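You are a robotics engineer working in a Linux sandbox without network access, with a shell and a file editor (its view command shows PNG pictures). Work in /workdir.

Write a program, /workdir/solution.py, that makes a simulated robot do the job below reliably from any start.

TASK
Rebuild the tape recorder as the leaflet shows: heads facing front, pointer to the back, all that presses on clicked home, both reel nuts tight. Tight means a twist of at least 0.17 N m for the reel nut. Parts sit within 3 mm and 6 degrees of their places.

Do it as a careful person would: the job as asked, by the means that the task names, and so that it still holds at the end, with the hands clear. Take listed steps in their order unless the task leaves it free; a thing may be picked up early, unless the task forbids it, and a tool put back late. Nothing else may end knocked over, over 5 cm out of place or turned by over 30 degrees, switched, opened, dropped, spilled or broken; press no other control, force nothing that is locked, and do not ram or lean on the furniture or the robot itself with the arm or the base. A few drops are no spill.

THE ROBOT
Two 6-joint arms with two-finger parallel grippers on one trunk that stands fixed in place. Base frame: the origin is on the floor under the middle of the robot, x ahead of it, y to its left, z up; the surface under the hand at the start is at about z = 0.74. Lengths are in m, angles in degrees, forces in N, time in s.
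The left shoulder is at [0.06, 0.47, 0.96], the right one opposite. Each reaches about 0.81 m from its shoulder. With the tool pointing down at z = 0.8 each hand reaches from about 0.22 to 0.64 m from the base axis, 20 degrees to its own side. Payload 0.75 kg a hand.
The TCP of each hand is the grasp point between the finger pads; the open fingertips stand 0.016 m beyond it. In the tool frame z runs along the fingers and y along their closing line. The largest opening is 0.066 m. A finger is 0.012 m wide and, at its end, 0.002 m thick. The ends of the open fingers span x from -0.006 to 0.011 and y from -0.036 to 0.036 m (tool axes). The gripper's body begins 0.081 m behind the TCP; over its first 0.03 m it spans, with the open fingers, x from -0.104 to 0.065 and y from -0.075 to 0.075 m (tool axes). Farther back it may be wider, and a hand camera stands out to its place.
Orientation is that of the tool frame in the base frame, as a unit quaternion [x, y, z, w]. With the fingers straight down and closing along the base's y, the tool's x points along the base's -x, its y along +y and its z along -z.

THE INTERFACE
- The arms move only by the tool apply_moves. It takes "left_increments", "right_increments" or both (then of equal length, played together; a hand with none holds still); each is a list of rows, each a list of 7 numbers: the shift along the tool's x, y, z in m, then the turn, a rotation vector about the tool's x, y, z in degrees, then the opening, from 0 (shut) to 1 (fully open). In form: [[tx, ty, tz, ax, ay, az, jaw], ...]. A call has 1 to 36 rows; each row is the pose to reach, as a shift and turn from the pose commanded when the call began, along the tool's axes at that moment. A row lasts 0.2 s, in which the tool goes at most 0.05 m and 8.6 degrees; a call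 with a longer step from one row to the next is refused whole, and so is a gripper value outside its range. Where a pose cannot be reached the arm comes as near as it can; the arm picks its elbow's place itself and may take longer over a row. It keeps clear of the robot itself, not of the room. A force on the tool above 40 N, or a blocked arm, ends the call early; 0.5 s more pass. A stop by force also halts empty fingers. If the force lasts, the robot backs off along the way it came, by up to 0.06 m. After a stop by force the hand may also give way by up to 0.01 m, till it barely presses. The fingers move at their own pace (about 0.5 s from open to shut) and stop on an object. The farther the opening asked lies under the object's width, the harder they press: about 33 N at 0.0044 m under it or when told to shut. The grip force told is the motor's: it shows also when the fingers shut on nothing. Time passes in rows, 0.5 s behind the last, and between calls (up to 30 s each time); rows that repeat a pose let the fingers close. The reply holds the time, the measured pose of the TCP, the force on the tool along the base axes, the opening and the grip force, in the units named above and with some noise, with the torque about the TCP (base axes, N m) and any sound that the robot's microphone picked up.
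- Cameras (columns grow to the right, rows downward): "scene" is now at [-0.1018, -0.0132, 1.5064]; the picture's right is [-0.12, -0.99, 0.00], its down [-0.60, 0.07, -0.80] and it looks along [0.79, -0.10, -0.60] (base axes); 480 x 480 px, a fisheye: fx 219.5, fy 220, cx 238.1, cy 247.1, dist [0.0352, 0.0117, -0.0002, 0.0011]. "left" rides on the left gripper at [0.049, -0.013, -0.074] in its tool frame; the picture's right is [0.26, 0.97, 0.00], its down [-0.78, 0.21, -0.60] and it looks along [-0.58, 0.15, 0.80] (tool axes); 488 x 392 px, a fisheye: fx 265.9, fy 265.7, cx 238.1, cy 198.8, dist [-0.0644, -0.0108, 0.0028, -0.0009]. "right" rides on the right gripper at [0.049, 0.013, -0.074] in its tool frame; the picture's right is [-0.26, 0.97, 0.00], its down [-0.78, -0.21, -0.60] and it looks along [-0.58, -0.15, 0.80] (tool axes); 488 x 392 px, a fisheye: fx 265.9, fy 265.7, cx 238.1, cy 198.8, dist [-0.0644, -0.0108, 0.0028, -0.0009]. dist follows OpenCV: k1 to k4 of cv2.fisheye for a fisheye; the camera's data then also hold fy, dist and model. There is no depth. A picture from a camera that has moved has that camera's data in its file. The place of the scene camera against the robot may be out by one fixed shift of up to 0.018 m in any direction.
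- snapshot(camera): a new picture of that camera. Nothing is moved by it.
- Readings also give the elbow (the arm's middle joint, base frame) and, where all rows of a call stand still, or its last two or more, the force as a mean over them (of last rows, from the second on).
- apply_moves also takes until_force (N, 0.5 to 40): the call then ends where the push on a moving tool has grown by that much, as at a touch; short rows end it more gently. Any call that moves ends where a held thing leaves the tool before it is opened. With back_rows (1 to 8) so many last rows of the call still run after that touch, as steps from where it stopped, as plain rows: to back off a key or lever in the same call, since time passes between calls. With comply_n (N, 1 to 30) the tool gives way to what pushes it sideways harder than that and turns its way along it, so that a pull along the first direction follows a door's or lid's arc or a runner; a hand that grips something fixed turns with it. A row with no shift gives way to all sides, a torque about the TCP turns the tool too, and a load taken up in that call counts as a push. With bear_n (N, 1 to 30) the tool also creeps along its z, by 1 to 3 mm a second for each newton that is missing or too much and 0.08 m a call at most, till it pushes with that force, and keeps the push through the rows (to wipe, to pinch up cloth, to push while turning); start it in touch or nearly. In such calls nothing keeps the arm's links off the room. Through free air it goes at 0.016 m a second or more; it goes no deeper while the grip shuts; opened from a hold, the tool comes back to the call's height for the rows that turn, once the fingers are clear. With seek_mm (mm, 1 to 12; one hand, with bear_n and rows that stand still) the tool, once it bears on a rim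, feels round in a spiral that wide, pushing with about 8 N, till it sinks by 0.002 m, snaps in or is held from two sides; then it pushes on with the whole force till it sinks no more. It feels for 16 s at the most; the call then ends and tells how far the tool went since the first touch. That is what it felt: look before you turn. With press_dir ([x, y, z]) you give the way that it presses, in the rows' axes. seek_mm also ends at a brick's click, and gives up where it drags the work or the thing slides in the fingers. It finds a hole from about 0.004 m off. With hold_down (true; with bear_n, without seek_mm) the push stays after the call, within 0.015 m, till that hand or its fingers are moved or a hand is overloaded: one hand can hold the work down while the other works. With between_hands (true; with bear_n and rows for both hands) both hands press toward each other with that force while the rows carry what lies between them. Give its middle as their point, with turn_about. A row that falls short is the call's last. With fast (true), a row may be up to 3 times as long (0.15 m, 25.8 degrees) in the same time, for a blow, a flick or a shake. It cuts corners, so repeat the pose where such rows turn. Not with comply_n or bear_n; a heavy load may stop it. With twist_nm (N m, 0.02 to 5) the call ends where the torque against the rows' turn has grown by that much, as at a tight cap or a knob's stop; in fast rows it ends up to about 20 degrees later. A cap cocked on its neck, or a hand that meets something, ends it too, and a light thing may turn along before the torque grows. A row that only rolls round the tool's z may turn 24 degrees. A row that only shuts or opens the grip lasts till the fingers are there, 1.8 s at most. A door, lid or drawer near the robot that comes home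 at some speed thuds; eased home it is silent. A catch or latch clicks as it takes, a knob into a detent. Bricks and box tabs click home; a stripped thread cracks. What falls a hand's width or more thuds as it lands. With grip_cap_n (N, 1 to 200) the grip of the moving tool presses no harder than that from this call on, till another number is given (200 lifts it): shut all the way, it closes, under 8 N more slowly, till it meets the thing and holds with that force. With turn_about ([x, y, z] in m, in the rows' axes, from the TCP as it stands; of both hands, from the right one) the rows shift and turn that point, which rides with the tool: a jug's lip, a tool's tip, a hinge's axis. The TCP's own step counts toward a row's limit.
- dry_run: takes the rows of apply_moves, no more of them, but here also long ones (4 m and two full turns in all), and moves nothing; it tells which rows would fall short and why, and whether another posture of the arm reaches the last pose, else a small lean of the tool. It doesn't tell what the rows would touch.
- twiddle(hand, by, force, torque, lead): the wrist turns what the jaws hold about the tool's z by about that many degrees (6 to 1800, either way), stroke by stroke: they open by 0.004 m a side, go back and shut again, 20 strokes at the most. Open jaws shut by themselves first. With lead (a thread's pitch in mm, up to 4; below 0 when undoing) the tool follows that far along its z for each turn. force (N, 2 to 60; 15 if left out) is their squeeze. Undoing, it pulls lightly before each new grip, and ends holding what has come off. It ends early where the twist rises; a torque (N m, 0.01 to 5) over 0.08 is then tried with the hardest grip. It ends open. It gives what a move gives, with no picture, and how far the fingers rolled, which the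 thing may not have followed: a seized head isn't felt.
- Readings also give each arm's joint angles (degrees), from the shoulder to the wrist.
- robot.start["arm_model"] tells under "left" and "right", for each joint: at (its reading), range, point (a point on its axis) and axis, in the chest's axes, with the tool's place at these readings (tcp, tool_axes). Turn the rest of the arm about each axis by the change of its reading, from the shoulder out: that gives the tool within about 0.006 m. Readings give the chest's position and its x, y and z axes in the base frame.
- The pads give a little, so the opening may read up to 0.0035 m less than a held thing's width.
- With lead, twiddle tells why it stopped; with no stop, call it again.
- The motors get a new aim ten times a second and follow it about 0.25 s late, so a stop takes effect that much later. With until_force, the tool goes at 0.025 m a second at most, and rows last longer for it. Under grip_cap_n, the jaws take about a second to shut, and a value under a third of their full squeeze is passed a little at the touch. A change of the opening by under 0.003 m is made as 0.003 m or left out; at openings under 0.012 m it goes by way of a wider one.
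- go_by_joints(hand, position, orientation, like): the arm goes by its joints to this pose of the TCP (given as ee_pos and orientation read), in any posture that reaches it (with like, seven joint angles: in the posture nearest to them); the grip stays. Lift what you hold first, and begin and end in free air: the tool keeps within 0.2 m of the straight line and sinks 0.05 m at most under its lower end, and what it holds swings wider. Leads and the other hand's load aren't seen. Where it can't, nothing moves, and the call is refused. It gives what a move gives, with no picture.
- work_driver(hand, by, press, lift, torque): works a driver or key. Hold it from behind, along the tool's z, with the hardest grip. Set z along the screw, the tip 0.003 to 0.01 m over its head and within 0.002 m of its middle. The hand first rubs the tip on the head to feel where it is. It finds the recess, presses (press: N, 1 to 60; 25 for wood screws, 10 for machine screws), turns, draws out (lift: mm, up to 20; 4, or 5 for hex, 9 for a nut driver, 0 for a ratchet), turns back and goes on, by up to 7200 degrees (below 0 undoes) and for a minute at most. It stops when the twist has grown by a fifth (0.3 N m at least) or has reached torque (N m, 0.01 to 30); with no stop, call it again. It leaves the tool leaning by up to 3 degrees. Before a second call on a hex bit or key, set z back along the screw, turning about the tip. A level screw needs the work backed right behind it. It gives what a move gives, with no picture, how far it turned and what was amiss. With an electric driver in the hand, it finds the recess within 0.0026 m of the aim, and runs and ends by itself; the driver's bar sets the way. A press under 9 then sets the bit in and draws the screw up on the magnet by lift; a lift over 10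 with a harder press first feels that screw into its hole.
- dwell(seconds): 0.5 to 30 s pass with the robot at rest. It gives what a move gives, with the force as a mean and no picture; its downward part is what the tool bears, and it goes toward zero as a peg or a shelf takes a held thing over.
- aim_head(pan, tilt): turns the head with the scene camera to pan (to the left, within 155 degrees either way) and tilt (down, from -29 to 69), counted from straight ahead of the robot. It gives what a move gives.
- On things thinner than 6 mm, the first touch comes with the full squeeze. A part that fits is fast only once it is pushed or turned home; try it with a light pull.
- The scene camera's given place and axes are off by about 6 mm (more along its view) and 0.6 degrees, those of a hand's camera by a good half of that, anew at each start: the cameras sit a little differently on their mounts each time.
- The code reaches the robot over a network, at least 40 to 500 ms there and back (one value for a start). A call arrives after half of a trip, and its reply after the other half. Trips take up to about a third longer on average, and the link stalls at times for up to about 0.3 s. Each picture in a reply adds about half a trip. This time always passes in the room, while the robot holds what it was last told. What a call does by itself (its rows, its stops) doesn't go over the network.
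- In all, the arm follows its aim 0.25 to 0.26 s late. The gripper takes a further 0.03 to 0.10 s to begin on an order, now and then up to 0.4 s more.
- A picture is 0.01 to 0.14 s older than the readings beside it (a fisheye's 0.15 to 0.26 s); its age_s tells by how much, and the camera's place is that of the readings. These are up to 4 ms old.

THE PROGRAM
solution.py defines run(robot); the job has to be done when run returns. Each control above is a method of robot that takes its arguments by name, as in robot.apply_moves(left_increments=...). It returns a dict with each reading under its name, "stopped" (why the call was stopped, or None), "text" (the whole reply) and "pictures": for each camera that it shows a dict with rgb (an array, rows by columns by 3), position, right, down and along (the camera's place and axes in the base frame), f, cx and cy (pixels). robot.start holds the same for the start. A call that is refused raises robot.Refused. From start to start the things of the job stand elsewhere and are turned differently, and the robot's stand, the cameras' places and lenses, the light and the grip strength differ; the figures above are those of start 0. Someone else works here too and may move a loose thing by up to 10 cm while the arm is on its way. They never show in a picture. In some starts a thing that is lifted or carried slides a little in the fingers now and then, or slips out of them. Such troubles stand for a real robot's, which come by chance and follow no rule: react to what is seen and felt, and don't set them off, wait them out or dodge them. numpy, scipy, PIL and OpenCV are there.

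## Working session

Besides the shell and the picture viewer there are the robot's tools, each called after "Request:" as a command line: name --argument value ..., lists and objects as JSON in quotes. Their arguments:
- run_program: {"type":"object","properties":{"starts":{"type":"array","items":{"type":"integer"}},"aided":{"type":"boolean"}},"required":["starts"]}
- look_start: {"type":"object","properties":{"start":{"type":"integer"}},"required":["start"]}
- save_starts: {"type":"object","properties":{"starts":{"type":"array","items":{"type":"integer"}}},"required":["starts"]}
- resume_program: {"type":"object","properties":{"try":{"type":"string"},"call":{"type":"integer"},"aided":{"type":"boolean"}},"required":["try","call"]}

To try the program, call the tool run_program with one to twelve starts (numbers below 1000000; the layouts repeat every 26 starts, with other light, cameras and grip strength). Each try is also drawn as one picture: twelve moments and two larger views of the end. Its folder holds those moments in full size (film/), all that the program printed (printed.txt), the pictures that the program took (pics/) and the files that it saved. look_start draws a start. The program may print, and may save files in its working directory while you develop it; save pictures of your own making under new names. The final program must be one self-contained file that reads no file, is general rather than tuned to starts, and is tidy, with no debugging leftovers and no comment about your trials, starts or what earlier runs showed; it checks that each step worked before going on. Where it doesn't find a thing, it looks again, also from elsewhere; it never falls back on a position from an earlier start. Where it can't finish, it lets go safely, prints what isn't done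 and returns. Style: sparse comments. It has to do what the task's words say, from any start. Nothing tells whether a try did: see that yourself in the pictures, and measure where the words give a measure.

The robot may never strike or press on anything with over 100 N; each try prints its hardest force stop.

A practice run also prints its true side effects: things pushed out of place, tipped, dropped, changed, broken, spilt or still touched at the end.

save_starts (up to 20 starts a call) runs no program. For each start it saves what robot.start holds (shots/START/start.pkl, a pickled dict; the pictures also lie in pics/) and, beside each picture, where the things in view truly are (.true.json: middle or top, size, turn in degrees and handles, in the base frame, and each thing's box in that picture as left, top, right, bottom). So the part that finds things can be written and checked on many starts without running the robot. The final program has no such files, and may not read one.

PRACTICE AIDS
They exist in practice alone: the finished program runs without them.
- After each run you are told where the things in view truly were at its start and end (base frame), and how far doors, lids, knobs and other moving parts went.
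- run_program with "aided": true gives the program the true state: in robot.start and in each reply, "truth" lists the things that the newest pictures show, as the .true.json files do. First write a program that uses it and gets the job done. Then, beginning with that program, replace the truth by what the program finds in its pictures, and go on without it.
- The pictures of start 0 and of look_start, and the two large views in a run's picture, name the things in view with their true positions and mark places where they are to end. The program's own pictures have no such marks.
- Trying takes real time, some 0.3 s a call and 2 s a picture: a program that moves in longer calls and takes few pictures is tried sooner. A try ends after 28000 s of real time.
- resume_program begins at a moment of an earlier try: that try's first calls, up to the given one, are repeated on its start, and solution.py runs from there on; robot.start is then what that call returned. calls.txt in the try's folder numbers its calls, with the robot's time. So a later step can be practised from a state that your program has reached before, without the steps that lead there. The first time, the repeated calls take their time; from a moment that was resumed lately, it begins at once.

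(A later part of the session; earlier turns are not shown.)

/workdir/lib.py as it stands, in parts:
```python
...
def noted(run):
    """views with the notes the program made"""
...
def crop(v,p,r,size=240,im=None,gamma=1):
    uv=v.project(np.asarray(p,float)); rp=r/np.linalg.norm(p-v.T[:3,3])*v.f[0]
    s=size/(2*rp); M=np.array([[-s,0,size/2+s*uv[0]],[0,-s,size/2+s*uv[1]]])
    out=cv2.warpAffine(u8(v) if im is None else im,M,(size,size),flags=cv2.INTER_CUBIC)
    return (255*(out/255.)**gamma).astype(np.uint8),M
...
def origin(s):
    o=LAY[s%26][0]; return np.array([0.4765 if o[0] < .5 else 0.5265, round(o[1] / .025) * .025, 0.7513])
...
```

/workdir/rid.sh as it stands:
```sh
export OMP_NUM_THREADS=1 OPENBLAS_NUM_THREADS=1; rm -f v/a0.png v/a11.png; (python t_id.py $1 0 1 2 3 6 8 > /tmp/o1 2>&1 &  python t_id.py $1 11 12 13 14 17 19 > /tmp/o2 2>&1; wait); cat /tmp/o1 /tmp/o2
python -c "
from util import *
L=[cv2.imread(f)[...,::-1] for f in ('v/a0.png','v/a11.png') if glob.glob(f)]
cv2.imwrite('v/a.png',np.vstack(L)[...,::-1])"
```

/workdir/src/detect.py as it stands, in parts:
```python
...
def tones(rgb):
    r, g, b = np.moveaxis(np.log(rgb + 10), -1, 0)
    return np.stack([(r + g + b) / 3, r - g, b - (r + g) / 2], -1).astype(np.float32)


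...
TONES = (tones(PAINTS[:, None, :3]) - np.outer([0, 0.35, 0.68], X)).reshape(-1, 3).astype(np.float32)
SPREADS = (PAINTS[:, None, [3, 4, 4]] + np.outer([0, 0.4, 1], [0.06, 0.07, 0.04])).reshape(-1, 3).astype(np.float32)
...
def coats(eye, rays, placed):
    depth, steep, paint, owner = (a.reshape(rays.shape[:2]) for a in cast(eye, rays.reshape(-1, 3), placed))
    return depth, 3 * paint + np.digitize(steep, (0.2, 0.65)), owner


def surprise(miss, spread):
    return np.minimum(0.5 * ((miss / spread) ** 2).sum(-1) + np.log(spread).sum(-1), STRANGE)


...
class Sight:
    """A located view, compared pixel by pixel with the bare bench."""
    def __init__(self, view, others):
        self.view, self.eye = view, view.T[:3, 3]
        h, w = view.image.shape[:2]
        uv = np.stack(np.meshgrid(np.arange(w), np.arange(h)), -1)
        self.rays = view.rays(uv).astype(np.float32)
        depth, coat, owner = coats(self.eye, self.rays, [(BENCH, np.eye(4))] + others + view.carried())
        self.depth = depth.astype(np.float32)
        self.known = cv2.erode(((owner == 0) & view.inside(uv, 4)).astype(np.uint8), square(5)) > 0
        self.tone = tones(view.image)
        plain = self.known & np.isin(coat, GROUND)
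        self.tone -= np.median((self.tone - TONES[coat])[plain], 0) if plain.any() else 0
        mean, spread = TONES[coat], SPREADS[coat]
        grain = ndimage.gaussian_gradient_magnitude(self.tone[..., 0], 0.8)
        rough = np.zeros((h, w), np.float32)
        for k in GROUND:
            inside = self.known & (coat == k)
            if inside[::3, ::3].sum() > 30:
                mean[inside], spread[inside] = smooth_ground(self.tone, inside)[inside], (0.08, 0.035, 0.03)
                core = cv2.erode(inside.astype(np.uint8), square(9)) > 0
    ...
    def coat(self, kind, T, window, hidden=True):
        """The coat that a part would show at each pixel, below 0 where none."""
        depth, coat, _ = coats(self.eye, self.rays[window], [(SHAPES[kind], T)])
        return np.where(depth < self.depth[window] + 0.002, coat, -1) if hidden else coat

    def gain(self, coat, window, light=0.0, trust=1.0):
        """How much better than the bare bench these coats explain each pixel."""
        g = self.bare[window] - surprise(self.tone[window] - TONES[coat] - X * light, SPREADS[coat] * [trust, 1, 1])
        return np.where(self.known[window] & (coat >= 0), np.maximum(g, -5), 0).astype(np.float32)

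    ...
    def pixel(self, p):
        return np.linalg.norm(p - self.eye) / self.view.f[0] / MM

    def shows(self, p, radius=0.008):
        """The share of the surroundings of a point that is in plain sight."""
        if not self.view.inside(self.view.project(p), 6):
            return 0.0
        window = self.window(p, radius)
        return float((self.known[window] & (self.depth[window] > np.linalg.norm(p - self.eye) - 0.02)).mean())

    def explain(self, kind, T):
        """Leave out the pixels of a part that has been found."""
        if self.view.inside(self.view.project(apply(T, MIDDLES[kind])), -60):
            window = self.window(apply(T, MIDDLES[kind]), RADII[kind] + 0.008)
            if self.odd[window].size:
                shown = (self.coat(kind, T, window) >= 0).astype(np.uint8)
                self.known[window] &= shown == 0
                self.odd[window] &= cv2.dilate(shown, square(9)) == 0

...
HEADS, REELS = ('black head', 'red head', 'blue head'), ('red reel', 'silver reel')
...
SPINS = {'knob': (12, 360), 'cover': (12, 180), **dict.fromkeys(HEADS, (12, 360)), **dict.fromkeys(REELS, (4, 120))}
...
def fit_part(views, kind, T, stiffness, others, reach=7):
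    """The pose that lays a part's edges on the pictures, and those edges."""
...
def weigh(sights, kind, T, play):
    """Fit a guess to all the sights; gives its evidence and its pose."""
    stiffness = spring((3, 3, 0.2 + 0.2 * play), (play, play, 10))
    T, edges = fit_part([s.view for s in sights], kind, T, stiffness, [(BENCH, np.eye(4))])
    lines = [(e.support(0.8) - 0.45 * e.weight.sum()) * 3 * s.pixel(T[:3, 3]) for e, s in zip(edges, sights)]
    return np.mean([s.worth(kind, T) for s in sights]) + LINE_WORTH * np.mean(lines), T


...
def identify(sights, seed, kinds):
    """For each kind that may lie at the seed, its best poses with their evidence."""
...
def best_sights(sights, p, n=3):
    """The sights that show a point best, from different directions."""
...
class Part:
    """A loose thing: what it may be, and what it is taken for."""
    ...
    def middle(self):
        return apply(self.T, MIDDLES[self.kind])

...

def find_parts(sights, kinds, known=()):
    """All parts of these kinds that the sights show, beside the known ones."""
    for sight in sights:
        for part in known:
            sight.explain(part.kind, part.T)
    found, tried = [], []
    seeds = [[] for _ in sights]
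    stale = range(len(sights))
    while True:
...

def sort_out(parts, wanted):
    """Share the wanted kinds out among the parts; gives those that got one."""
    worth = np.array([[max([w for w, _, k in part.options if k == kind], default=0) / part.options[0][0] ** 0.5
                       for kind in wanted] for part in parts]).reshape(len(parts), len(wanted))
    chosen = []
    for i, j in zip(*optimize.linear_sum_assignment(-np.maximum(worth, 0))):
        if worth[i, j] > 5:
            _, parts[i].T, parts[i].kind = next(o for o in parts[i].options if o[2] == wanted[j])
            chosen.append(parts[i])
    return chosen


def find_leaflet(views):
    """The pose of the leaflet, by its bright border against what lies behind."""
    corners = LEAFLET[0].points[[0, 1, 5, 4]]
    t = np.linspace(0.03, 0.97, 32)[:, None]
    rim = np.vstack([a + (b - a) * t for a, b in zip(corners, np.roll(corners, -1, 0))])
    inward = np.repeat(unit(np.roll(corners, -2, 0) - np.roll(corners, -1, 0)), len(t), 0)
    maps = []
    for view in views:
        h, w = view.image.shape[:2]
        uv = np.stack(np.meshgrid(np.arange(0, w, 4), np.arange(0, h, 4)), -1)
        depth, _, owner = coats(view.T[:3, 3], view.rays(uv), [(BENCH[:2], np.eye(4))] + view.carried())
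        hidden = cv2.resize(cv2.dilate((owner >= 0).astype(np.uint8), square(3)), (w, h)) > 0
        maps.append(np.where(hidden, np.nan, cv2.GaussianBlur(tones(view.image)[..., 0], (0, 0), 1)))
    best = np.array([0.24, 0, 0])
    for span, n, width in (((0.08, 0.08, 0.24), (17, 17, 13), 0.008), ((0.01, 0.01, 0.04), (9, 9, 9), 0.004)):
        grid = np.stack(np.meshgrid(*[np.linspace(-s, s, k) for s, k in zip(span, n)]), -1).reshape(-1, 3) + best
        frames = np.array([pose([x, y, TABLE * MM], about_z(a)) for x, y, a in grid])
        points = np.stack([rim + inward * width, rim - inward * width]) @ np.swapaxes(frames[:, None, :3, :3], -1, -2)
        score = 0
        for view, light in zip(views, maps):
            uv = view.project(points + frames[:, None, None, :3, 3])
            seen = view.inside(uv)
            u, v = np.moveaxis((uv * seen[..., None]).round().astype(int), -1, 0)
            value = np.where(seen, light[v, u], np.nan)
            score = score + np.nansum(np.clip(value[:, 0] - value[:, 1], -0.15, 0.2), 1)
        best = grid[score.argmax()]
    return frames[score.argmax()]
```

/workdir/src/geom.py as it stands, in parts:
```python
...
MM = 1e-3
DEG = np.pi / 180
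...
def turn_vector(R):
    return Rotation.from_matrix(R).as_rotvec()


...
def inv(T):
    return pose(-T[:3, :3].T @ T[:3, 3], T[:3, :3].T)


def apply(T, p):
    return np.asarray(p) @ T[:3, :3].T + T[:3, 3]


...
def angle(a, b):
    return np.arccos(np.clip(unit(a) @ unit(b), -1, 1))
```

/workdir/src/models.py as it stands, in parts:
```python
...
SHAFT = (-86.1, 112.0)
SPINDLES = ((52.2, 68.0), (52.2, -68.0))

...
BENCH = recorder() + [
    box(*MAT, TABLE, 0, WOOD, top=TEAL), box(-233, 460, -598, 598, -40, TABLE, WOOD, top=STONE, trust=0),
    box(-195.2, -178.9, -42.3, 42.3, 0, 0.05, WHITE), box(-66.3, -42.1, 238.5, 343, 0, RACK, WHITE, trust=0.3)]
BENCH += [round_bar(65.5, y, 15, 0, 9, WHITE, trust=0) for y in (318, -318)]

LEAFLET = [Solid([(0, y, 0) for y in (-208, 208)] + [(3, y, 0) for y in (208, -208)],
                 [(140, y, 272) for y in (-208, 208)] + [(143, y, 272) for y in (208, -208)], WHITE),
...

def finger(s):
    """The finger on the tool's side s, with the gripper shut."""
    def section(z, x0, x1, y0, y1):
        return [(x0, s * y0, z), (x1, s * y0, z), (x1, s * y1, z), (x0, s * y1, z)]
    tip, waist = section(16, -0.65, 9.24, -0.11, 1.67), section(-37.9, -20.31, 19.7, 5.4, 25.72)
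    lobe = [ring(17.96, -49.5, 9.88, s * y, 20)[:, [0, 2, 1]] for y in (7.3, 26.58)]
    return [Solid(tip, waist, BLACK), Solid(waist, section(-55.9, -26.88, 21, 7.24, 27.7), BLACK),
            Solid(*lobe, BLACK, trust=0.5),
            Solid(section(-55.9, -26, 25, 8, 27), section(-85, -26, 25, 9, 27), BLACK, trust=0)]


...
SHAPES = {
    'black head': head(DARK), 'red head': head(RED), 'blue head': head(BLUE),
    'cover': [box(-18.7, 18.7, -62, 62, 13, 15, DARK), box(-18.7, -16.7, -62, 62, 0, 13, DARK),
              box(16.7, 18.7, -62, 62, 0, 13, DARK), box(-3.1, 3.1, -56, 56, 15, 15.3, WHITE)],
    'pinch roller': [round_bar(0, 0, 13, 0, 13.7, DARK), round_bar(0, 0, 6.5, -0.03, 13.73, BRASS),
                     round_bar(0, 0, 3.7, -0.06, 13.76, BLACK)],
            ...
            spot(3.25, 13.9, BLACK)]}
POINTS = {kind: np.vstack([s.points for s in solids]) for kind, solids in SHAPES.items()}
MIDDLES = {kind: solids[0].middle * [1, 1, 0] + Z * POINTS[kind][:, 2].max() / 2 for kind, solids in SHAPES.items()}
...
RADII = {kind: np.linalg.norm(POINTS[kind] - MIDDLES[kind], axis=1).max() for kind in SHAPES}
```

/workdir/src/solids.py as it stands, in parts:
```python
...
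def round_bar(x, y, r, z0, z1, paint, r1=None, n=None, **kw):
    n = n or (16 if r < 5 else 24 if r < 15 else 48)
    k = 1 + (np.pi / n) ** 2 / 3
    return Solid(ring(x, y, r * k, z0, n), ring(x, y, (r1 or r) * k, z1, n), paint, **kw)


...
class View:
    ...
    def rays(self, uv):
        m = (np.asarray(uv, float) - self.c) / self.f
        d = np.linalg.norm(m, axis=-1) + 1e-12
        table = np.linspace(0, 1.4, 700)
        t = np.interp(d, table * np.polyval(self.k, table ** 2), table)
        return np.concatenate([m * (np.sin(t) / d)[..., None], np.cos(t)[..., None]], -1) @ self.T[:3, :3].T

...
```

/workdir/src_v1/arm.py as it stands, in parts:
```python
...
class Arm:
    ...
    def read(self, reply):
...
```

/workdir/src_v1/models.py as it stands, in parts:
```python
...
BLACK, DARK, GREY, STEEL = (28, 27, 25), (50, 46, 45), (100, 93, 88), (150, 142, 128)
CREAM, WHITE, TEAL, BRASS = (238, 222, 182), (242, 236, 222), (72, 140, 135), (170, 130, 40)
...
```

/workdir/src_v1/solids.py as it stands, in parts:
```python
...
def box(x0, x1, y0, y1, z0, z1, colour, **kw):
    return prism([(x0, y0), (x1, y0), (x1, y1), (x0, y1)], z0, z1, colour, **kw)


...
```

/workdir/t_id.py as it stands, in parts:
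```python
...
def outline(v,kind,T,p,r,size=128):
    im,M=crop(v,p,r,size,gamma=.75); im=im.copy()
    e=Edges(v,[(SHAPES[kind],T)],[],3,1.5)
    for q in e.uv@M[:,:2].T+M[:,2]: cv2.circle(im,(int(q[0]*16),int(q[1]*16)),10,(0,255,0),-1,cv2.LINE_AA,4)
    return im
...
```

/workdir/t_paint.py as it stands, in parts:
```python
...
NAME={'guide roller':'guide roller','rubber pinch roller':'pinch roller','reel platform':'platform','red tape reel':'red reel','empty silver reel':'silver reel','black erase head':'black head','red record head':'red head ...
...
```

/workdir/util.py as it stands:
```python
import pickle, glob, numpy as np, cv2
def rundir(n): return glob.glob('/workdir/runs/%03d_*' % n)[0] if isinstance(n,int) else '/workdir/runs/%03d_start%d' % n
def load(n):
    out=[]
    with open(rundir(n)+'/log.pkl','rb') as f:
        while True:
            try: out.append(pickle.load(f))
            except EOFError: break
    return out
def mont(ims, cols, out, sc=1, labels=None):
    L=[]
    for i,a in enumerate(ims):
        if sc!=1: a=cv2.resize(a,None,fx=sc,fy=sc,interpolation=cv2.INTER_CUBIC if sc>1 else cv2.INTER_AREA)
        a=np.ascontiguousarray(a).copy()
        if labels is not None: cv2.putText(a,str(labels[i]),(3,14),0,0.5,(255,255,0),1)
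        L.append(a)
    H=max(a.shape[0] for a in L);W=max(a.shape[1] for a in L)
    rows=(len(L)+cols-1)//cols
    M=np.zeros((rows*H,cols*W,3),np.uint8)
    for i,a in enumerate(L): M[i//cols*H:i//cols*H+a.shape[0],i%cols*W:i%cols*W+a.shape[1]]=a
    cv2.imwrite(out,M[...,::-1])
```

View /workdir/v/a.png

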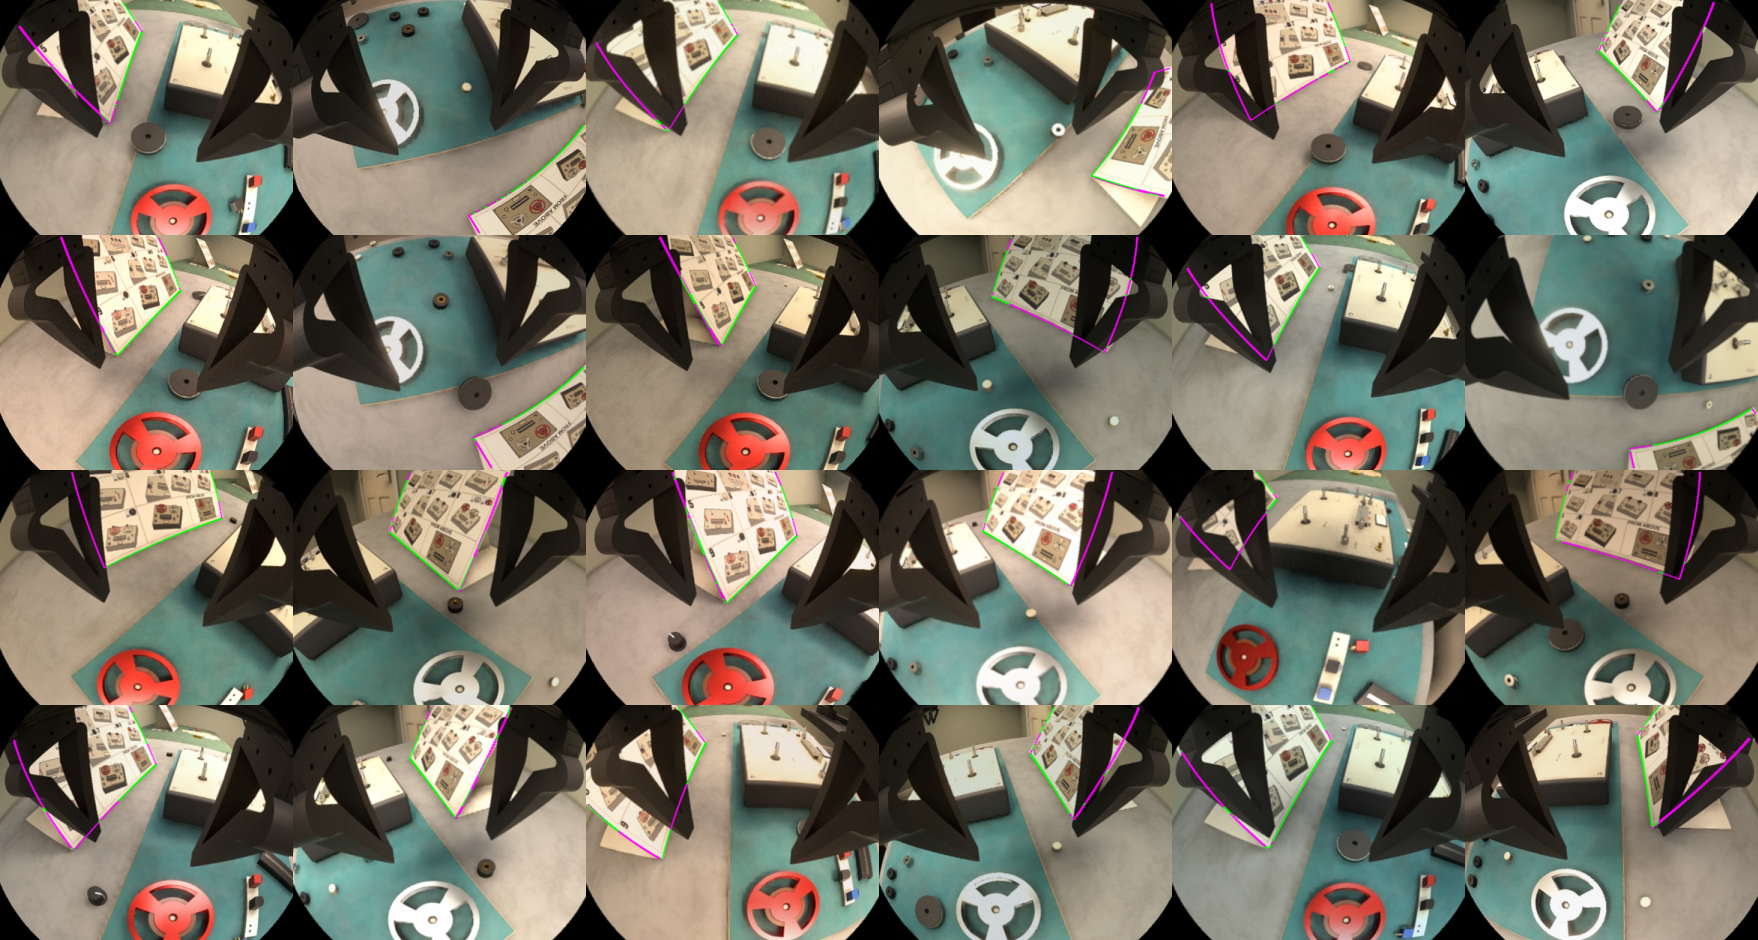

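```bash
cd /workdir && python - <<'E'
s=open('/workdir/src/models.py').read()
a=s.index("LEAFLET = [Solid"); b=s.index("def finger(s)")
s=s[:a]+'''SHEET = np.array([(0, -208, 0), (0, 208, 0), (140, 208, 272), (140, -208, 272)]) * MM
LEAFLET = [box(14 * i - 3, 150, -213, 213, 0, 27.6 * i + 22, WHITE) for i in range(11)]


'''+s[b:]
open('/workdir/src/models.py','w').write(s)
s=open('/workdir/src/detect.py').read()
s=s.replace("    corners = LEAFLET[0].points[[0, 1, 5, 4]]\n","").replace("zip(corners, np.roll(corners, -1, 0))","zip(SHEET, np.roll(SHEET, -1, 0))").replace("np.roll(corners, -2, 0) - np.roll(corners, -1, 0)","np.roll(SHEET, -2, 0) - np.roll(SHEET, -1, 0)").replace("(0.08, 0.08, 0.24), (17, 17, 13)","(0.08, 0.08, 0.32), (17, 17, 17)")
open('/workdir/src/detect.py','w').write(s)
E
cat > t_sv.py <<'E'
from t_id import *
LEAF=pickle.load(open('leaf.pkl','rb'))
WANT=list(HEADS)+['cover','pinch roller','knob']+list(REELS)+['guide roller','platform','nut']*2+['cap']*3
ims=[];lab=[]
for s in map(int,sys.argv[1:]):
    A=noted((9,s))[:16]; V=[v for v in A if v.info['support']>.5]; O=origin(s)
    tr=[]
    for v in A:
        for t in v.truth:
            if t['name'] in NAME and not any(u['name']==t['name'] and np.linalg.norm(np.array(u['centre'])-t['centre'])<.01 for u in tr): tr.append(t)
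    t0=time.time(); S=[Sight(v,[(LEAFLET,LEAF[s])]) for v in V]; t1=time.time()
    P=find_parts(S,list(SHAPES)); C=sort_out(P,WANT)
    print('start',s,'truth',len(tr),'found',len(P),'kept',len(C),'%.0f+%.0fs'%(t1-t0,time.time()-t1))
    used=set()
    for p in P:
        loc=apply(p.T,(POINTS[p.kind].min(0)+POINTS[p.kind].max(0))/2)
        i=min(range(len(tr)),key=lambda i:np.linalg.norm(np.array(tr[i]['centre'])-O-loc)); t=tr[i]; e=(loc-np.array(t['centre'])+O)/MM
        tilt=angle(p.T[:3,2],Z)/DEG; ok=NAME[t['name']]==p.kind and abs(tilt-t['tilt'])<10 and np.abs(e).max()<3.5
        if t['tilt']<10 and p.kind in SPINS:
            span=SPINS[p.kind][1]; dy=(turn_vector(p.T[:3,:3])[2]/DEG-t['yaw']-(210 if p.kind=='red reel' else 90)+span/2)%span-span/2; ok&=abs(dy)<8
        else: dy=0
        if np.abs(e).max()<12: used.add(i)
        if not ok or p not in C:
            print('   ','kept' if p in C else 'DROP',p.kind,'t%d'%tilt,(loc/MM).round(),'is',NAME[t['name']],t['tilt'],e.round(1),'dy %d'%dy,[(k[:5],int(w)) for w,_,k in p.options[:3]])
            for b in best_sights(S,p.middle,2): ims.append(outline(b.view,p.kind,p.T,p.middle,max(.024,RADII[p.kind]*1.3))); lab.append('%d %s'%(s,p.kind))
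    for i,t in enumerate(tr):
        if i not in used:
            p=np.array(t['centre'])-O; print('    MISSED',t['name'],(p/MM).round(),t['tilt'],[round(b.shows(p),1) for b in best_sights(S,p)])
            for b in best_sights(S,p,2): ims.append(crop(b.view,p,.03,128)[0]); lab.append('%d miss'%s)
if ims: mont(ims,12,'v/a%s.png'%sys.argv[1],1,lab)
E
sed 's/t_id.py \$1/t_sv.py/g' rid.sh > rsv.sh; bash rsv.sh
```

```text
start 0 truth 17 found 22 kept 17 3+41s
    kept red reel t1 [ 68. 311.   7.] is red reel 0 [ 2.1 -6.9 -6.7] dy 10 [('red r', 2665), ('red r', -1249)]
    DROP platform t179 [  39. -308.    6.] is silver reel 0 [-27.7  10.3  -7.6] dy 0 [('platf', 4768)]
    DROP platform t179 [  75. -288.    6.] is silver reel 0 [ 8.9 29.6 -7.6] dy 0 [('platf', 445)]
    DROP platform t179 [ 92. 325.   6.] is red reel 0 [26.1  6.6 -7.6] dy 0 [('platf', 1015), ('guide', 897), ('black', 817)]
    DROP guide roller t98 [ 36. 315.  11.] is red reel 0 [-29.3  -3.5  -2.6] dy 0 [('guide', 301), ('guide', 287), ('guide', 214)]
    DROP guide roller t90 [  96. -323.   10.] is silver reel 0 [29.4 -5.2 -3.5] dy 0 [('guide', 565), ('blue ', 533), ('guide', 533)]
start 1 truth 17 found 22 kept 17 3+38s
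    kept red reel t1 [ 67. 311.   7.] is red reel 0 [ 0.8 -7.2 -7.2] dy -8 [('red r', 968), ('red r', 312), ('cover', -4536)]
    kept cover t2 [-187.  238.    7.] is cover 0 [ 2.1 -5.6 -0.1] dy 0 [('cover', 23692)]
    DROP platform t179 [  84. -336.    6.] is silver reel 0 [ 17.5 -17.6  -7.4] dy 0 [('platf', 1279)]
    DROP platform t179 [ 91. 322.   6.] is red reel 0 [24.3  4.4 -7.5] dy 0 [('platf', 373), ('guide', 371), ('guide', 317)]
    DROP platform t179 [  91. -297.    6.] is silver reel 0 [24.6 21.1 -7.5] dy 0 [('platf', 1629)]
    DROP nut t91 [-183.  300.   12.] is cover 0 [ 6.2 55.7  5.8] dy 0 [('nut', 367), ('guide', 367), ('guide', 362)]
    DROP guide roller t95 [ 35. 333.  10.] is red reel 0 [-31.5  15.2  -3.5] dy 0 [('guide', 431), ('guide', 333), ('guide', 321)]
start 2 truth 17 found 20 kept 16 3+35s
    DROP platform t179 [ 64. 290.   6.] is red reel 0 [ -2.5 -28.   -7.5] dy 0 [('platf', 476), ('red h', 251), ('red h', 229)]
    DROP platform t179 [  53. -291.    6.] is silver reel 0 [-13.2  26.9  -7.6] dy 0 [('platf', 5014)]
    DROP platform t179 [  86. -296.    6.] is silver reel 0 [19.6 21.6 -7.5] dy 0 [('platf', 4584)]
    kept cap t0 [-207.   -3.   -7.] is cap 86 [ 1.9  0.  -2.4] dy 0 [('cap', 870), ('cap', 714), ('cap', 705)]
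    DROP guide roller t83 [ 34. 329.   9.] is red reel 0 [-32.2  11.3  -4.5] dy 0 [('guide', 419), ('guide', 311), ('guide', 301)]
    MISSED black erase head [-54. 290.  15.] 0 [1.0, 1.0, 1.0]
start 3 truth 17 found 20 kept 17 3+37s
    kept red reel t0 [ 70. 311.   7.] is red reel 0 [ 4.5 -7.3 -6.9] dy 9 [('red r', 2271), ('red r', -3340), ('cover', -4355)]
    DROP guide roller t85 [ 34. 311.   9.] is red reel 0 [-32.   -6.8  -5. ] dy 0 [('guide', 322), ('guide', 277), ('guide', 216)]
    DROP platform t179 [  90. -302.    6.] is silver reel 0 [23.9 16.1 -7.5] dy 0 [('platf', 1079)]
    DROP guide roller t92 [  76. -346.   10.] is silver reel 0 [  9.1 -27.7  -3.9] dy 0 [('guide', 602), ('guide', 599), ('guide', 550)]
start 6 truth 17 found 20 kept 17 3+36s
    kept red reel t0 [ 70. 311.   7.] is red reel 0 [ 3.5 -6.9 -6.9] dy 8 [('red r', 2772), ('platf', -30), ('red r', -3133)]
    DROP silver reel t0 [  73. -308.    5.] is silver reel 0 [ 6.9 10.1 -8.3] dy -15 [('silve', 6976), ('platf', 4829)]
    DROP guide roller t83 [ 34. 311.   9.] is red reel 0 [-32.8  -7.   -5.2] dy 0 [('guide', 263), ('guide', 194), ('guide', 132)]
    DROP platform t179 [ 57. 337.   6.] is red reel 0 [-9.4 18.6 -7.5] dy 0 [('platf', 291), ('nut', 176), ('nut', 90)]
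start 8 truth 17 found 21 kept 17 3+38s
    kept red reel t2 [ 65. 313.   8.] is red reel 0 [-1.6 -5.3 -5.2] dy -3 [('red r', 6096), ('red r', 5375), ('red r', 3700)]
    kept silver reel t2 [  64. -311.   14.] is silver reel 0 [-2.8  6.9  0.2] dy 5 [('silve', 13250), ('silve', 10160), ('platf', 5652)]
    DROP platform t179 [  43. -305.    6.] is silver reel 0 [-23.7  13.5  -7.5] dy 0 [('platf', 284), ('cover', -3470), ('cover', -3500)]
    DROP platform t179 [  90. -303.    6.] is silver reel 0 [23.  14.8 -7.4] dy 0 [('platf', 658), ('cover', -2135)]
    kept black head t90 [100. 330.   9.] is red reel 0 [33.6 11.6 -4.5] dy -46 [('guide', 720), ('guide', 658), ('platf', 558)]
    DROP platform t179 [  63. -291.    6.] is silver reel 0 [-3.  26.8 -7.5] dy 0 [('platf', 776), ('guide', 431), ('guide', 347)]
    DROP platform t179 [  72. -337.    6.] is silver reel 0 [  5.3 -18.7  -7.5] dy 0 [('platf', 291)]
    MISSED black erase head [-54. 290.  15.] 0 [1.0, 1.0, 1.0]
start 11 truth 17 found 20 kept 17 3+34s
    kept red reel t5 [ 68. 317.   9.] is red reel 0 [ 2.3 -1.2 -4.7] dy 3 [('red r', 8196), ('red r', 7553), ('red r', 4529)]
    DROP platform t179 [  91. -301.    6.] is silver reel 0 [24.4 16.6 -7.5] dy 0 [('platf', 4405)]
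    DROP platform t179 [ 88. 336.   6.] is red reel 0 [22.9 17.8 -7.6] dy 0 [('platf', 667), ('guide', 615), ('guide', 502)]
    DROP guide roller t90 [ 88. 291.  10.] is red reel 0 [ 22.9 -27.5  -3.8] dy 0 [('guide', 316), ('guide', 263), ('guide', 136)]
start 12 truth 17 found 24 kept 16 3+60s
    kept red reel t1 [ 72. 315.   7.] is red reel 0 [ 5.2 -2.9 -6.4] dy -6 [('red r', 3748), ('red r', 1550), ('red r', 1169)]
    DROP platform t179 [  51. -292.    6.] is silver reel 0 [-15.   26.1  -7.5] dy 0 [('platf', 4787)]
    DROP platform t179 [  87. -295.    6.] is silver reel 0 [20.3 23.4 -7.5] dy 0 [('platf', 4979)]
    DROP platform t179 [  76. -345.    6.] is silver reel 0 [  9.7 -27.5  -7.4] dy 0 [('platf', 3332)]
    kept platform t0 [-56. 415.  -3.] is platform 12 [ 0.6 -1.2 -4. ] dy 0 [('platf', 10020)]
    DROP guide roller t82 [  36. -351.    9.] is silver reel 0 [-30.4 -33.1  -4.2] dy 0 [('guide', 617), ('guide', 563), ('guide', 472)]
    kept guide roller t85 [ 113. -318.   11.] is silver reel 0 [46.7 -0.1 -2.9] dy 0 [('guide', 749), ('platf', 693), ('guide', 589)]
    DROP guide roller t91 [  22. -317.   10.] is silver reel 0 [-44.8   0.9  -3.4] dy 0 [('guide', 563), ('guide', 457), ('guide', 362)]
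    kept cap t82 [ -98. -326.    7.] is cap 0 [0.5 1.  2. ] dy 0 [('guide', 924), ('guide', 870), ('guide', 823)]
    DROP guide roller t0 [-182.   -6.    7.] is guide roller 0 [ 0.3 -0.2  0.1] dy 0 [('guide', 525), ('guide', 203), ('guide', 173)]
    DROP guide roller t98 [ 105. -341.   10.] is silver reel 0 [ 38.9 -23.3  -3.5] dy 0 [('guide', 418), ('guide', 399), ('guide', 366)]
    DROP guide roller t91 [  26. -334.    9.] is silver reel 0 [-40.6 -15.9  -4.4] dy 0 [('guide', 523), ('guide', 497), ('guide', 455)]
    MISSED empty silver reel [  66. -318.   14.] 0 [0.3]
start 13 truth 17 found 23 kept 17 3+35s
    DROP red head t89 [ 73. 304.   9.] is red reel 0 [  6.7 -14.5  -4.3] dy 16 [('red h', 576), ('red h', 557), ('red h', 538)]
    kept silver reel t1 [  78. -310.    6.] is silver reel 0 [11.5  8.3 -8. ] dy 16 [('silve', 5866), ('silve', 5787), ('platf', 4579)]
    kept cover t1 [-158.  346.   10.] is cover 0 [ 0.8 -0.4  3.6] dy 0 [('cover', 21458), ('cover', 21446)]
    DROP platform t179 [  57. -342.    6.] is silver reel 0 [ -9.4 -23.9  -7.5] dy 0 [('platf', 1842)]
    DROP platform t179 [  43. -321.    6.] is silver reel 0 [-23.5  -2.8  -7.5] dy 0 [('platf', 545), ('guide', 383), ('guide', 361)]
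    DROP guide roller t91 [  29. -293.   10.] is silver reel 0 [-37.9  25.3  -3.4] dy 0 [('guide', 344), ('guide', 338), ('guide', 282)]
    DROP platform t179 [  99. -297.    6.] is silver reel 0 [32.9 21.  -7.6] dy 0 [('platf', 923), ('guide', 741), ('guide', 737)]
    DROP black head t90 [-206.  350.   -4.] is cover 0 [-47.2   4.4 -10.3] dy 0 [('black', 359), ('black', 326), ('guide', 308)]
start 14 truth 17 found 20 kept 17 3+42s
    DROP platform t179 [ 63. 290.   6.] is red reel 0 [ -3.2 -28.3  -7.5] dy 0 [('platf', 397), ('red r', 241), ('red r', -1661)]
    DROP platform t179 [  51. -292.    6.] is silver reel 0 [-15.1  25.8  -7.5] dy 0 [('platf', 4713)]
    DROP platform t179 [  86. -295.    6.] is silver reel 0 [19.4 23.4 -7.5] dy 0 [('platf', 4818)]
start 17 truth 17 found 21 kept 17 3+49s
    kept silver reel t1 [  67. -310.   15.] is silver reel 0 [0.7 8.5 1.4] dy 10 [('silve', 10087), ('silve', 9985), ('silve', 8095)]
    kept black head t7 [-39. 291.  15.] is black head 8 [3.  0.6 0.4] dy -85 [('black', 1139), ('nut', 480), ('nut', 453)]
    DROP platform t179 [  85. -293.    6.] is silver reel 0 [18.2 24.6 -7.5] dy 0 [('platf', 1789)]
    DROP platform t179 [ 86. 331.   6.] is red reel 0 [20.9 13.4 -7.5] dy 0 [('platf', 2670), ('silve', 858)]
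    DROP platform t179 [  58. -294.    6.] is silver reel 0 [-8.8 23.9 -7.7] dy 0 [('platf', 694)]
    DROP guide roller t92 [ 87. 288.   9.] is red reel 0 [ 21.1 -30.2  -4.6] dy 0 [('guide', 389), ('guide', 381), ('guide', 303)]
start 19 truth 17 found 22 kept 17 3+35s
    DROP platform t179 [ 87. 326.   6.] is red reel 0 [21.8  8.5 -7.6] dy 0 [('platf', 690), ('guide', 524), ('guide', 495)]
    DROP platform t179 [  56. -345.    6.] is silver reel 0 [-10.2 -27.4  -7.5] dy 0 [('platf', 791), ('silve', -1912), ('cover', -1990)]
    DROP guide roller t93 [ 101. -317.   10.] is silver reel 0 [34.8  0.6 -3.8] dy 0 [('guide', 362), ('guide', 362), ('guide', 254)]
    DROP cap t0 [ 371. -184.   -7.] is cap 0 [202.3 124.5  -0.4] dy 0 [('cap', 449), ('cap', 391), ('cap', 391)]
    DROP guide roller t95 [ 33. 328.   9.] is red reel 0 [-32.    9.8  -4.6] dy 0 [('guide', 418), ('guide', 408), ('guide', 201)]
```

View /workdir/v/a.png

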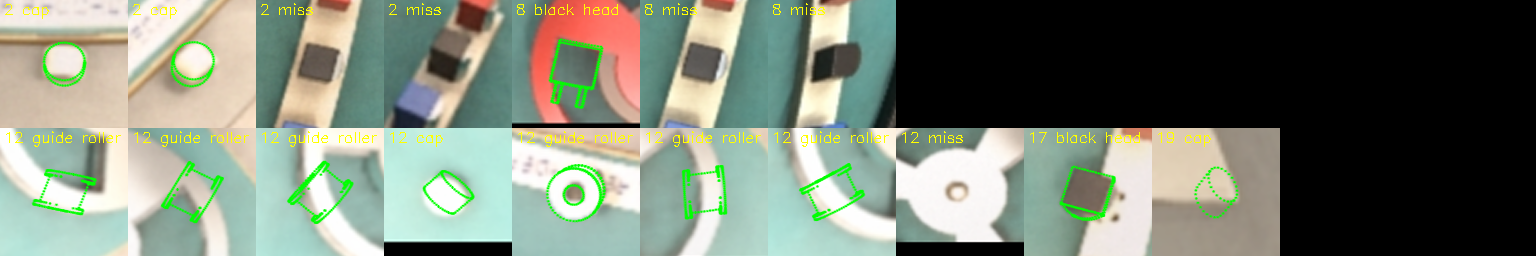

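```bash
cd /workdir && python - <<'E'
s=open('/workdir/src/detect.py').read()
s=s.replace("""        self.tone = tones(view.image)
""","""        self.tone = tones(view.image)
        self.sure = (1 - np.clip((view.image.max(-1, keepdims=True) - 232) / 16, 0, 1) * [0.3, 0.7, 0.7]).astype(np.float32)
""")
s=s.replace("""        g = self.bare[window] - surprise(self.tone[window] - TONES[coat] - X * light, SPREADS[coat] * [trust, 1, 1])
""","""        miss = (self.tone[window] - TONES[coat] - X * light) * self.sure[window]
        g = self.bare[window] - surprise(miss, SPREADS[coat] * [trust, 1, 1])
""")
s=s.replace("""                shown = (self.coat(kind, T, window) >= 0).astype(np.uint8)
""","""                shown = (coats(self.eye, self.rays[window], [(BULKS[kind], T)])[2] >= 0).astype(np.uint8)
""")
s=s.replace("T, edges = fit_part([s.view for s in sights], kind, T, stiffness, [(BENCH, np.eye(4))])","""views = [s.view for s in sights]
    if RADII[kind] > 0.04:
        T, _ = fit_part(views, kind, T, stiffness / 4, [(BENCH, np.eye(4))], 18)
    T, edges = fit_part(views, kind, T, stiffness, [(BENCH, np.eye(4))])""")
a=s.index("def find_parts("); b=s.index("def sort_out(")
s=s[:a]+'''def overlap(a, b):
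    """Whether the middle of one part lies within the other."""
    def within(part, p):
        p = apply(inv(part.T), p)
        return any((s.normals[:-2] @ p < s.offsets[:-2] + 0.004).all() and abs(p[2] - s.middle[2]) < 0.02 for s in BULKS[part.kind])
    return within(a, b.middle) or within(b, a.middle)


def find_parts(sights, kinds, known=(), hints=()):
    """All parts of these kinds that the sights show beside the known ones; the hints are tried first."""
    for sight in sights:
        for part in known:
            sight.explain(part.kind, part.T)
    found, tried, hints, seeds = [], [], list(hints), None
    while True:
        if not hints and seeds is None:
            seeds = sorted(((area ** 0.3 / s.pixel(p) * s.shows(p), *p) for s in sights for p, area in s.seeds()
                            if area > 45 and s.pixel(p) < 1.4 and p[0] < 0.26), reverse=True)
        fresh = hints or [np.array(p) for merit, *p in seeds if merit > 1 and all(np.linalg.norm(p - q) > 0.012 for q in tried)]
        if not fresh:
            return found
        p = fresh.pop(0)
        chosen = best_sights(sights, p)
        options = identify(chosen, p, kinds) if chosen else []
        if options and options[0][0] > 250 and not any(overlap(Part(options), other) for other in [*known, *found]):
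            found.append(Part(options))
            seeds = None
            for s in sights:
                s.explain(found[-1].kind, found[-1].T)
        else:
            tried.append(p)


'''+s[b:]
s=s.replace("np.linalg.norm(p - self.eye) - 0.02)","np.linalg.norm(p - self.eye) - 0.03)")
open('/workdir/src/detect.py','w').write(s)
s=open('/workdir/src/models.py').read()
s=s.replace("POINTS = {kind:","BULKS = {**SHAPES, **dict.fromkeys(('red reel', 'silver reel'), [round_bar(0, 0, 51.1, 0, 10.5, STEEL)])}\nPOINTS = {kind:")
s=s.replace("BENCH += [round_bar(65.5, y, 15, 0, 9, WHITE, trust=0) for y in (318, -318)]","BENCH += [round_bar(*p, 15, 0, 9, WHITE, trust=0) for p in STANDS]")
s=s.replace("SPINDLES = ","STANDS = ((65.5, 318.0), (65.5, -318.0))\nSLOTS = ((-53.0, 252.5), (-53.0, 290.5), (-53.0, 328.5))\nSPINDLES = ",1)
open('/workdir/src/models.py','w').write(s)
s=open('/workdir/t_sv.py').read()
s=s.replace("find_parts(S,list(SHAPES))","find_parts(S,list(SHAPES),hints=[np.array([*p,16])*MM for p in STANDS+SLOTS])")
open('/workdir/t_sv.py','w').write(s)
E
bash rsv.sh
```

```text
start 0 truth 17 found 17 kept 17 3+29s
    kept black head t7 [-30. 290.  10.] is black head 90 [-0.8 -1.9  1.9] dy 0 [('black', 922), ('black', 709), ('black', 457)]
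start 1 truth 17 found 17 kept 17 3+29s
start 2 truth 17 found 17 kept 17 3+24s
    kept cap t0 [-207.   -3.   -7.] is cap 86 [ 1.9  0.  -2.4] dy 0 [('cap', 1058), ('cap', 893), ('cap', 880)]
start 3 truth 17 found 17 kept 17 3+30s
start 6 truth 17 found 17 kept 17 3+25s
start 8 truth 17 found 17 kept 17 3+26s
start 11 truth 17 found 17 kept 17 3+29s
    kept red head t5 [-73. 240.   9.] is red head 90 [-0.2  9.1  1.1] dy 0 [('red h', 763), ('red h', 546), ('red h', 441)]
    kept black head t10 [-75. 299.  16.] is black head 90 [5.1 9.4 8. ] dy 0 [('black', 348), ('black', 298), ('black', 257)]
start 12 truth 17 found 17 kept 17 3+35s
    kept platform t0 [-56. 415.  -3.] is platform 12 [ 0.6 -1.2 -4. ] dy 0 [('platf', 10021)]
start 13 truth 17 found 17 kept 17 3+25s
    kept cover t1 [-158.  346.   11.] is cover 0 [ 0.7 -0.3  4. ] dy 0 [('cover', 21523), ('cover', 21522)]
start 14 truth 17 found 17 kept 17 3+33s
start 17 truth 17 found 17 kept 17 3+36s
start 19 truth 17 found 17 kept 17 3+26s
    kept blue head t9 [-33. 335.  10.] is blue head 90 [-7.6  2.5  2.1] dy 0 [('blue ', 554), ('blue ', 445), ('blue ', -100)]
```

```bash
cd /workdir
python - <<'E'
from util import *
for s in (0,26,52,78):
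  for n,name,kw,res in load((8,s)):
    if isinstance(res,dict) and 'text' in res and ('heard' in res['text'] or res.get('stopped')):
        print(s,n,{k:v for k,v in res.items() if not k.startswith(('left','right','chest','head ','text','pict','truth'))})
print(list(res))
E
grep -h "shut" runs/008_*/out.txt | cut -c1-150; grep -h -A12 "over blue" runs/008_start26/out.txt | cut -c1-220
```

```text
0 45 {'stopped': 'stopped in row 3 (left hand): it sank and bears again, or is held from two sides; the commanded pose is now the measured one', 't': 73.1, 'the left tool went since the first touch': [-0.0016, 0.0001, -0.0217], 'stopped in row 3 (left hand)': 'it sank and bears again, or is held from two sides; the commanded pose is now the measured one'}
0 50 {'stopped': 'stopped in row 3 (left hand): it sank and bears again, or is held from two sides; the commanded pose is now the measured one', 't': 82.1, 'the left tool went since the first touch': [0.0001, -0.0001, -0.0073], 'stopped in row 3 (left hand)': 'it sank and bears again, or is held from two sides; the commanded pose is now the measured one'}
0 54 {'stopped': 'stopped in row 3 (left hand): it sank and bears again, or is held from two sides; the commanded pose is now the measured one', 't': 96.3, 'the left tool went since the first touch': [0.0041, -0.001, -0.0227], 'stopped in row 3 (left hand)': 'it sank and bears again, or is held from two sides; the commanded pose is now the measured one'}
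0 75 {'stopped': 'stopped in row 3 (left hand): it sank and bears again, or is held from two sides; the commanded pose is now the measured one', 't': 138.9, 'the left tool went since the first touch': [-0.0045, 0.0035, -0.008], 'stopped in row 3 (left hand)': 'it sank and bears again, or is held from two sides; the commanded pose is now the measured one'}
0 85 {'stopped': None, 't': 151.0, 'heard': 'snap'}
0 88 {'stopped': 'stopped in row 3 (left hand): the force on the tool passed its limit at 41 N (the readings are from after the stop); the commanded pose is now the measured one', 't': 154.9, 'stops so far': '1, the hardest at 41 N', 'stopped in row 3 (left hand)': 'the force on the tool passed its limit at 41 N (the readings are from after the stop); the commanded pose is now the measured one'}
26 19 {'stopped': 'stopped in row 3 (left hand): it sank and bears again, or is held from two sides; the commanded pose is now the measured one', 't': 47.0, 'the left tool went since the first touch': [-0.0024, 0.0028, -0.0086], 'heard': 'snap', 'stopped in row 3 (left hand)': 'it sank and bears again, or is held from two sides; the commanded pose is now the measured one'}
26 35 {'stopped': 'stopped in row 3 (left hand): the force on the tool passed its limit at 41 N (the readings are from after the stop); the commanded pose is now the measured one', 't': 66.7, 'stops so far': '1, the hardest at 41 N', 'stopped in row 3 (left hand)': 'the force on the tool passed its limit at 41 N (the readings are from after the stop); the commanded pose is now the measured one'}
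52 22 {'stopped': 'stopped in row 3 (left hand): it sank and bears again, or is held from two sides; the commanded pose is now the measured one', 't': 49.9, 'the left tool went since the first touch': [-0.0036, 0.0017, -0.008], 'stopped in row 3 (left hand)': 'it sank and bears again, or is held from two sides; the commanded pose is now the measured one'}
78 24 {'stopped': 'stopped in row 3 (left hand): it sank and bears again, or is held from two sides; the commanded pose is now the measured one', 't': 52.1, 'the left tool went since the first touch': [-0.0158, -0.0101, -0.036], 'stopped in row 3 (left hand)': 'it sank and bears again, or is held from two sides; the commanded pose is now the measured one'}
78 51 {'stopped': 'stopped in row 3 (left hand): it sank and bears again, or is held from two sides; the commanded pose is now the measured one', 't': 106.7, 'the left tool went since the first touch': [-0.001, 0.0008, -0.0325], 'stopped in row 3 (left hand)': 'it sank and bears again, or is held from two sides; the commanded pose is now the measured one'}
['T', 'tool', 'mount', 'q', 'opening', 'support', 'guess', 'spread']
12 shut tool [-147.58    2.17   18.01] F [ 0.58 -1.17  1.55] open 18.8 sq 33 | 
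65 shut tool [-162.92 -111.33   19.34] F [-0.06 -0.22  2.43] open 13.9 sq 33 | 
11 shut tool [-49.07 252.26  31.91] F [ 0.31 -0.26  3.39] open 14.8 sq 33 | 
45 shut tool [-54.45 324.71  31.87] F [0.5  0.27 2.94] open 17.2 sq 33 | stops so far: 1, the hardest at 41 N
12 shut tool [-188.16  156.95   19.19] F [ 0.04 -0.47  4.04] open 37.3 sq 31 | 
45 shut tool [-146.31    2.01   19.24] F [ 1.44 -0.33  2.31] open 18.8 sq 31 | 
13 shut tool [130.84 205.36  29.8 ] F [-4.7   2.38  9.29] open 0.0 sq 26 | 
40 shut tool [ 69.33 316.85  26.92] F [-2.08  0.36  3.48] open 54.1 sq 33 | 
51 over blue head sup 0.73 corr [-0.23  0.41  0.05  0.06 -0.22  0.15] held [ 2.4  -0.19 -0.78  0.18 -0.45 -0.4 ] 0.71
  settle ['8.9', '0.5'] [-0.26  0.3  -0.36  0.16 -0.07 -0.06]
53 seek [ 3.7  -3.91  8.23] 17.8s tool [-48.54 -31.97 107.43] F [-0.46  0.26  9.77] open 17.2 sq 33 | stops so far: 1, the hardest at 41 N
54 in sup 0.72 corr [-0.13  0.31  0.21  0.03  0.03 -0.  ] held [ 0.02  0.02 -0.1   0.9   0.77  1.31] 0.68
   truth (array([-48.5, -27. ,  90.7]), -93.0, 1)
55 push 14 [ 3.65 -3.88  8.32] tool [-48.5  -32.02 107.52] F [-5.33  4.4  16.9 ] open 17.2 sq 33 | stops so far: 1, the hardest at 41 N
56 push 19 [ 3.6  -4.    7.86] tool [-48.49 -32.2  107.04] F [-5.77  4.95 22.47] open 17.2 sq 33 | stops so far: 1, the hardest at 41 N
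57 in sup 0.70 corr [-0.08  0.48  0.43 -0.   -0.03  0.04] held [ 0.01  0.08 -0.3   0.88  0.46  0.99] 0.62
59 open tool [-43.48 -36.34 111.84] F [ 2.31 -2.35  0.3 ] open 24.2 sq 0 | stops so far: 1, the hardest at 41 N
60 away tool [-40.06 -38.01 154.34] F [ 0.9 -1.5 -3.9] open 24.2 sq 0 | stops so far: 1, the hardest at 41 N
61 after blue head left sup 0.70 corr [-0.19 -0.35 -1.04 -0.06  0.08 -0.11] drift [-0.45  0.65 -0.22 -0.01  0.1  -0.  ]
   truth (array([-91.5, -33. ,  80.7]), -86.0, 180)
  settle ['17.9', '1.2', '1.4'] [ 0.17  0.42  0.17  0.04 -0.16 -0.11]
```

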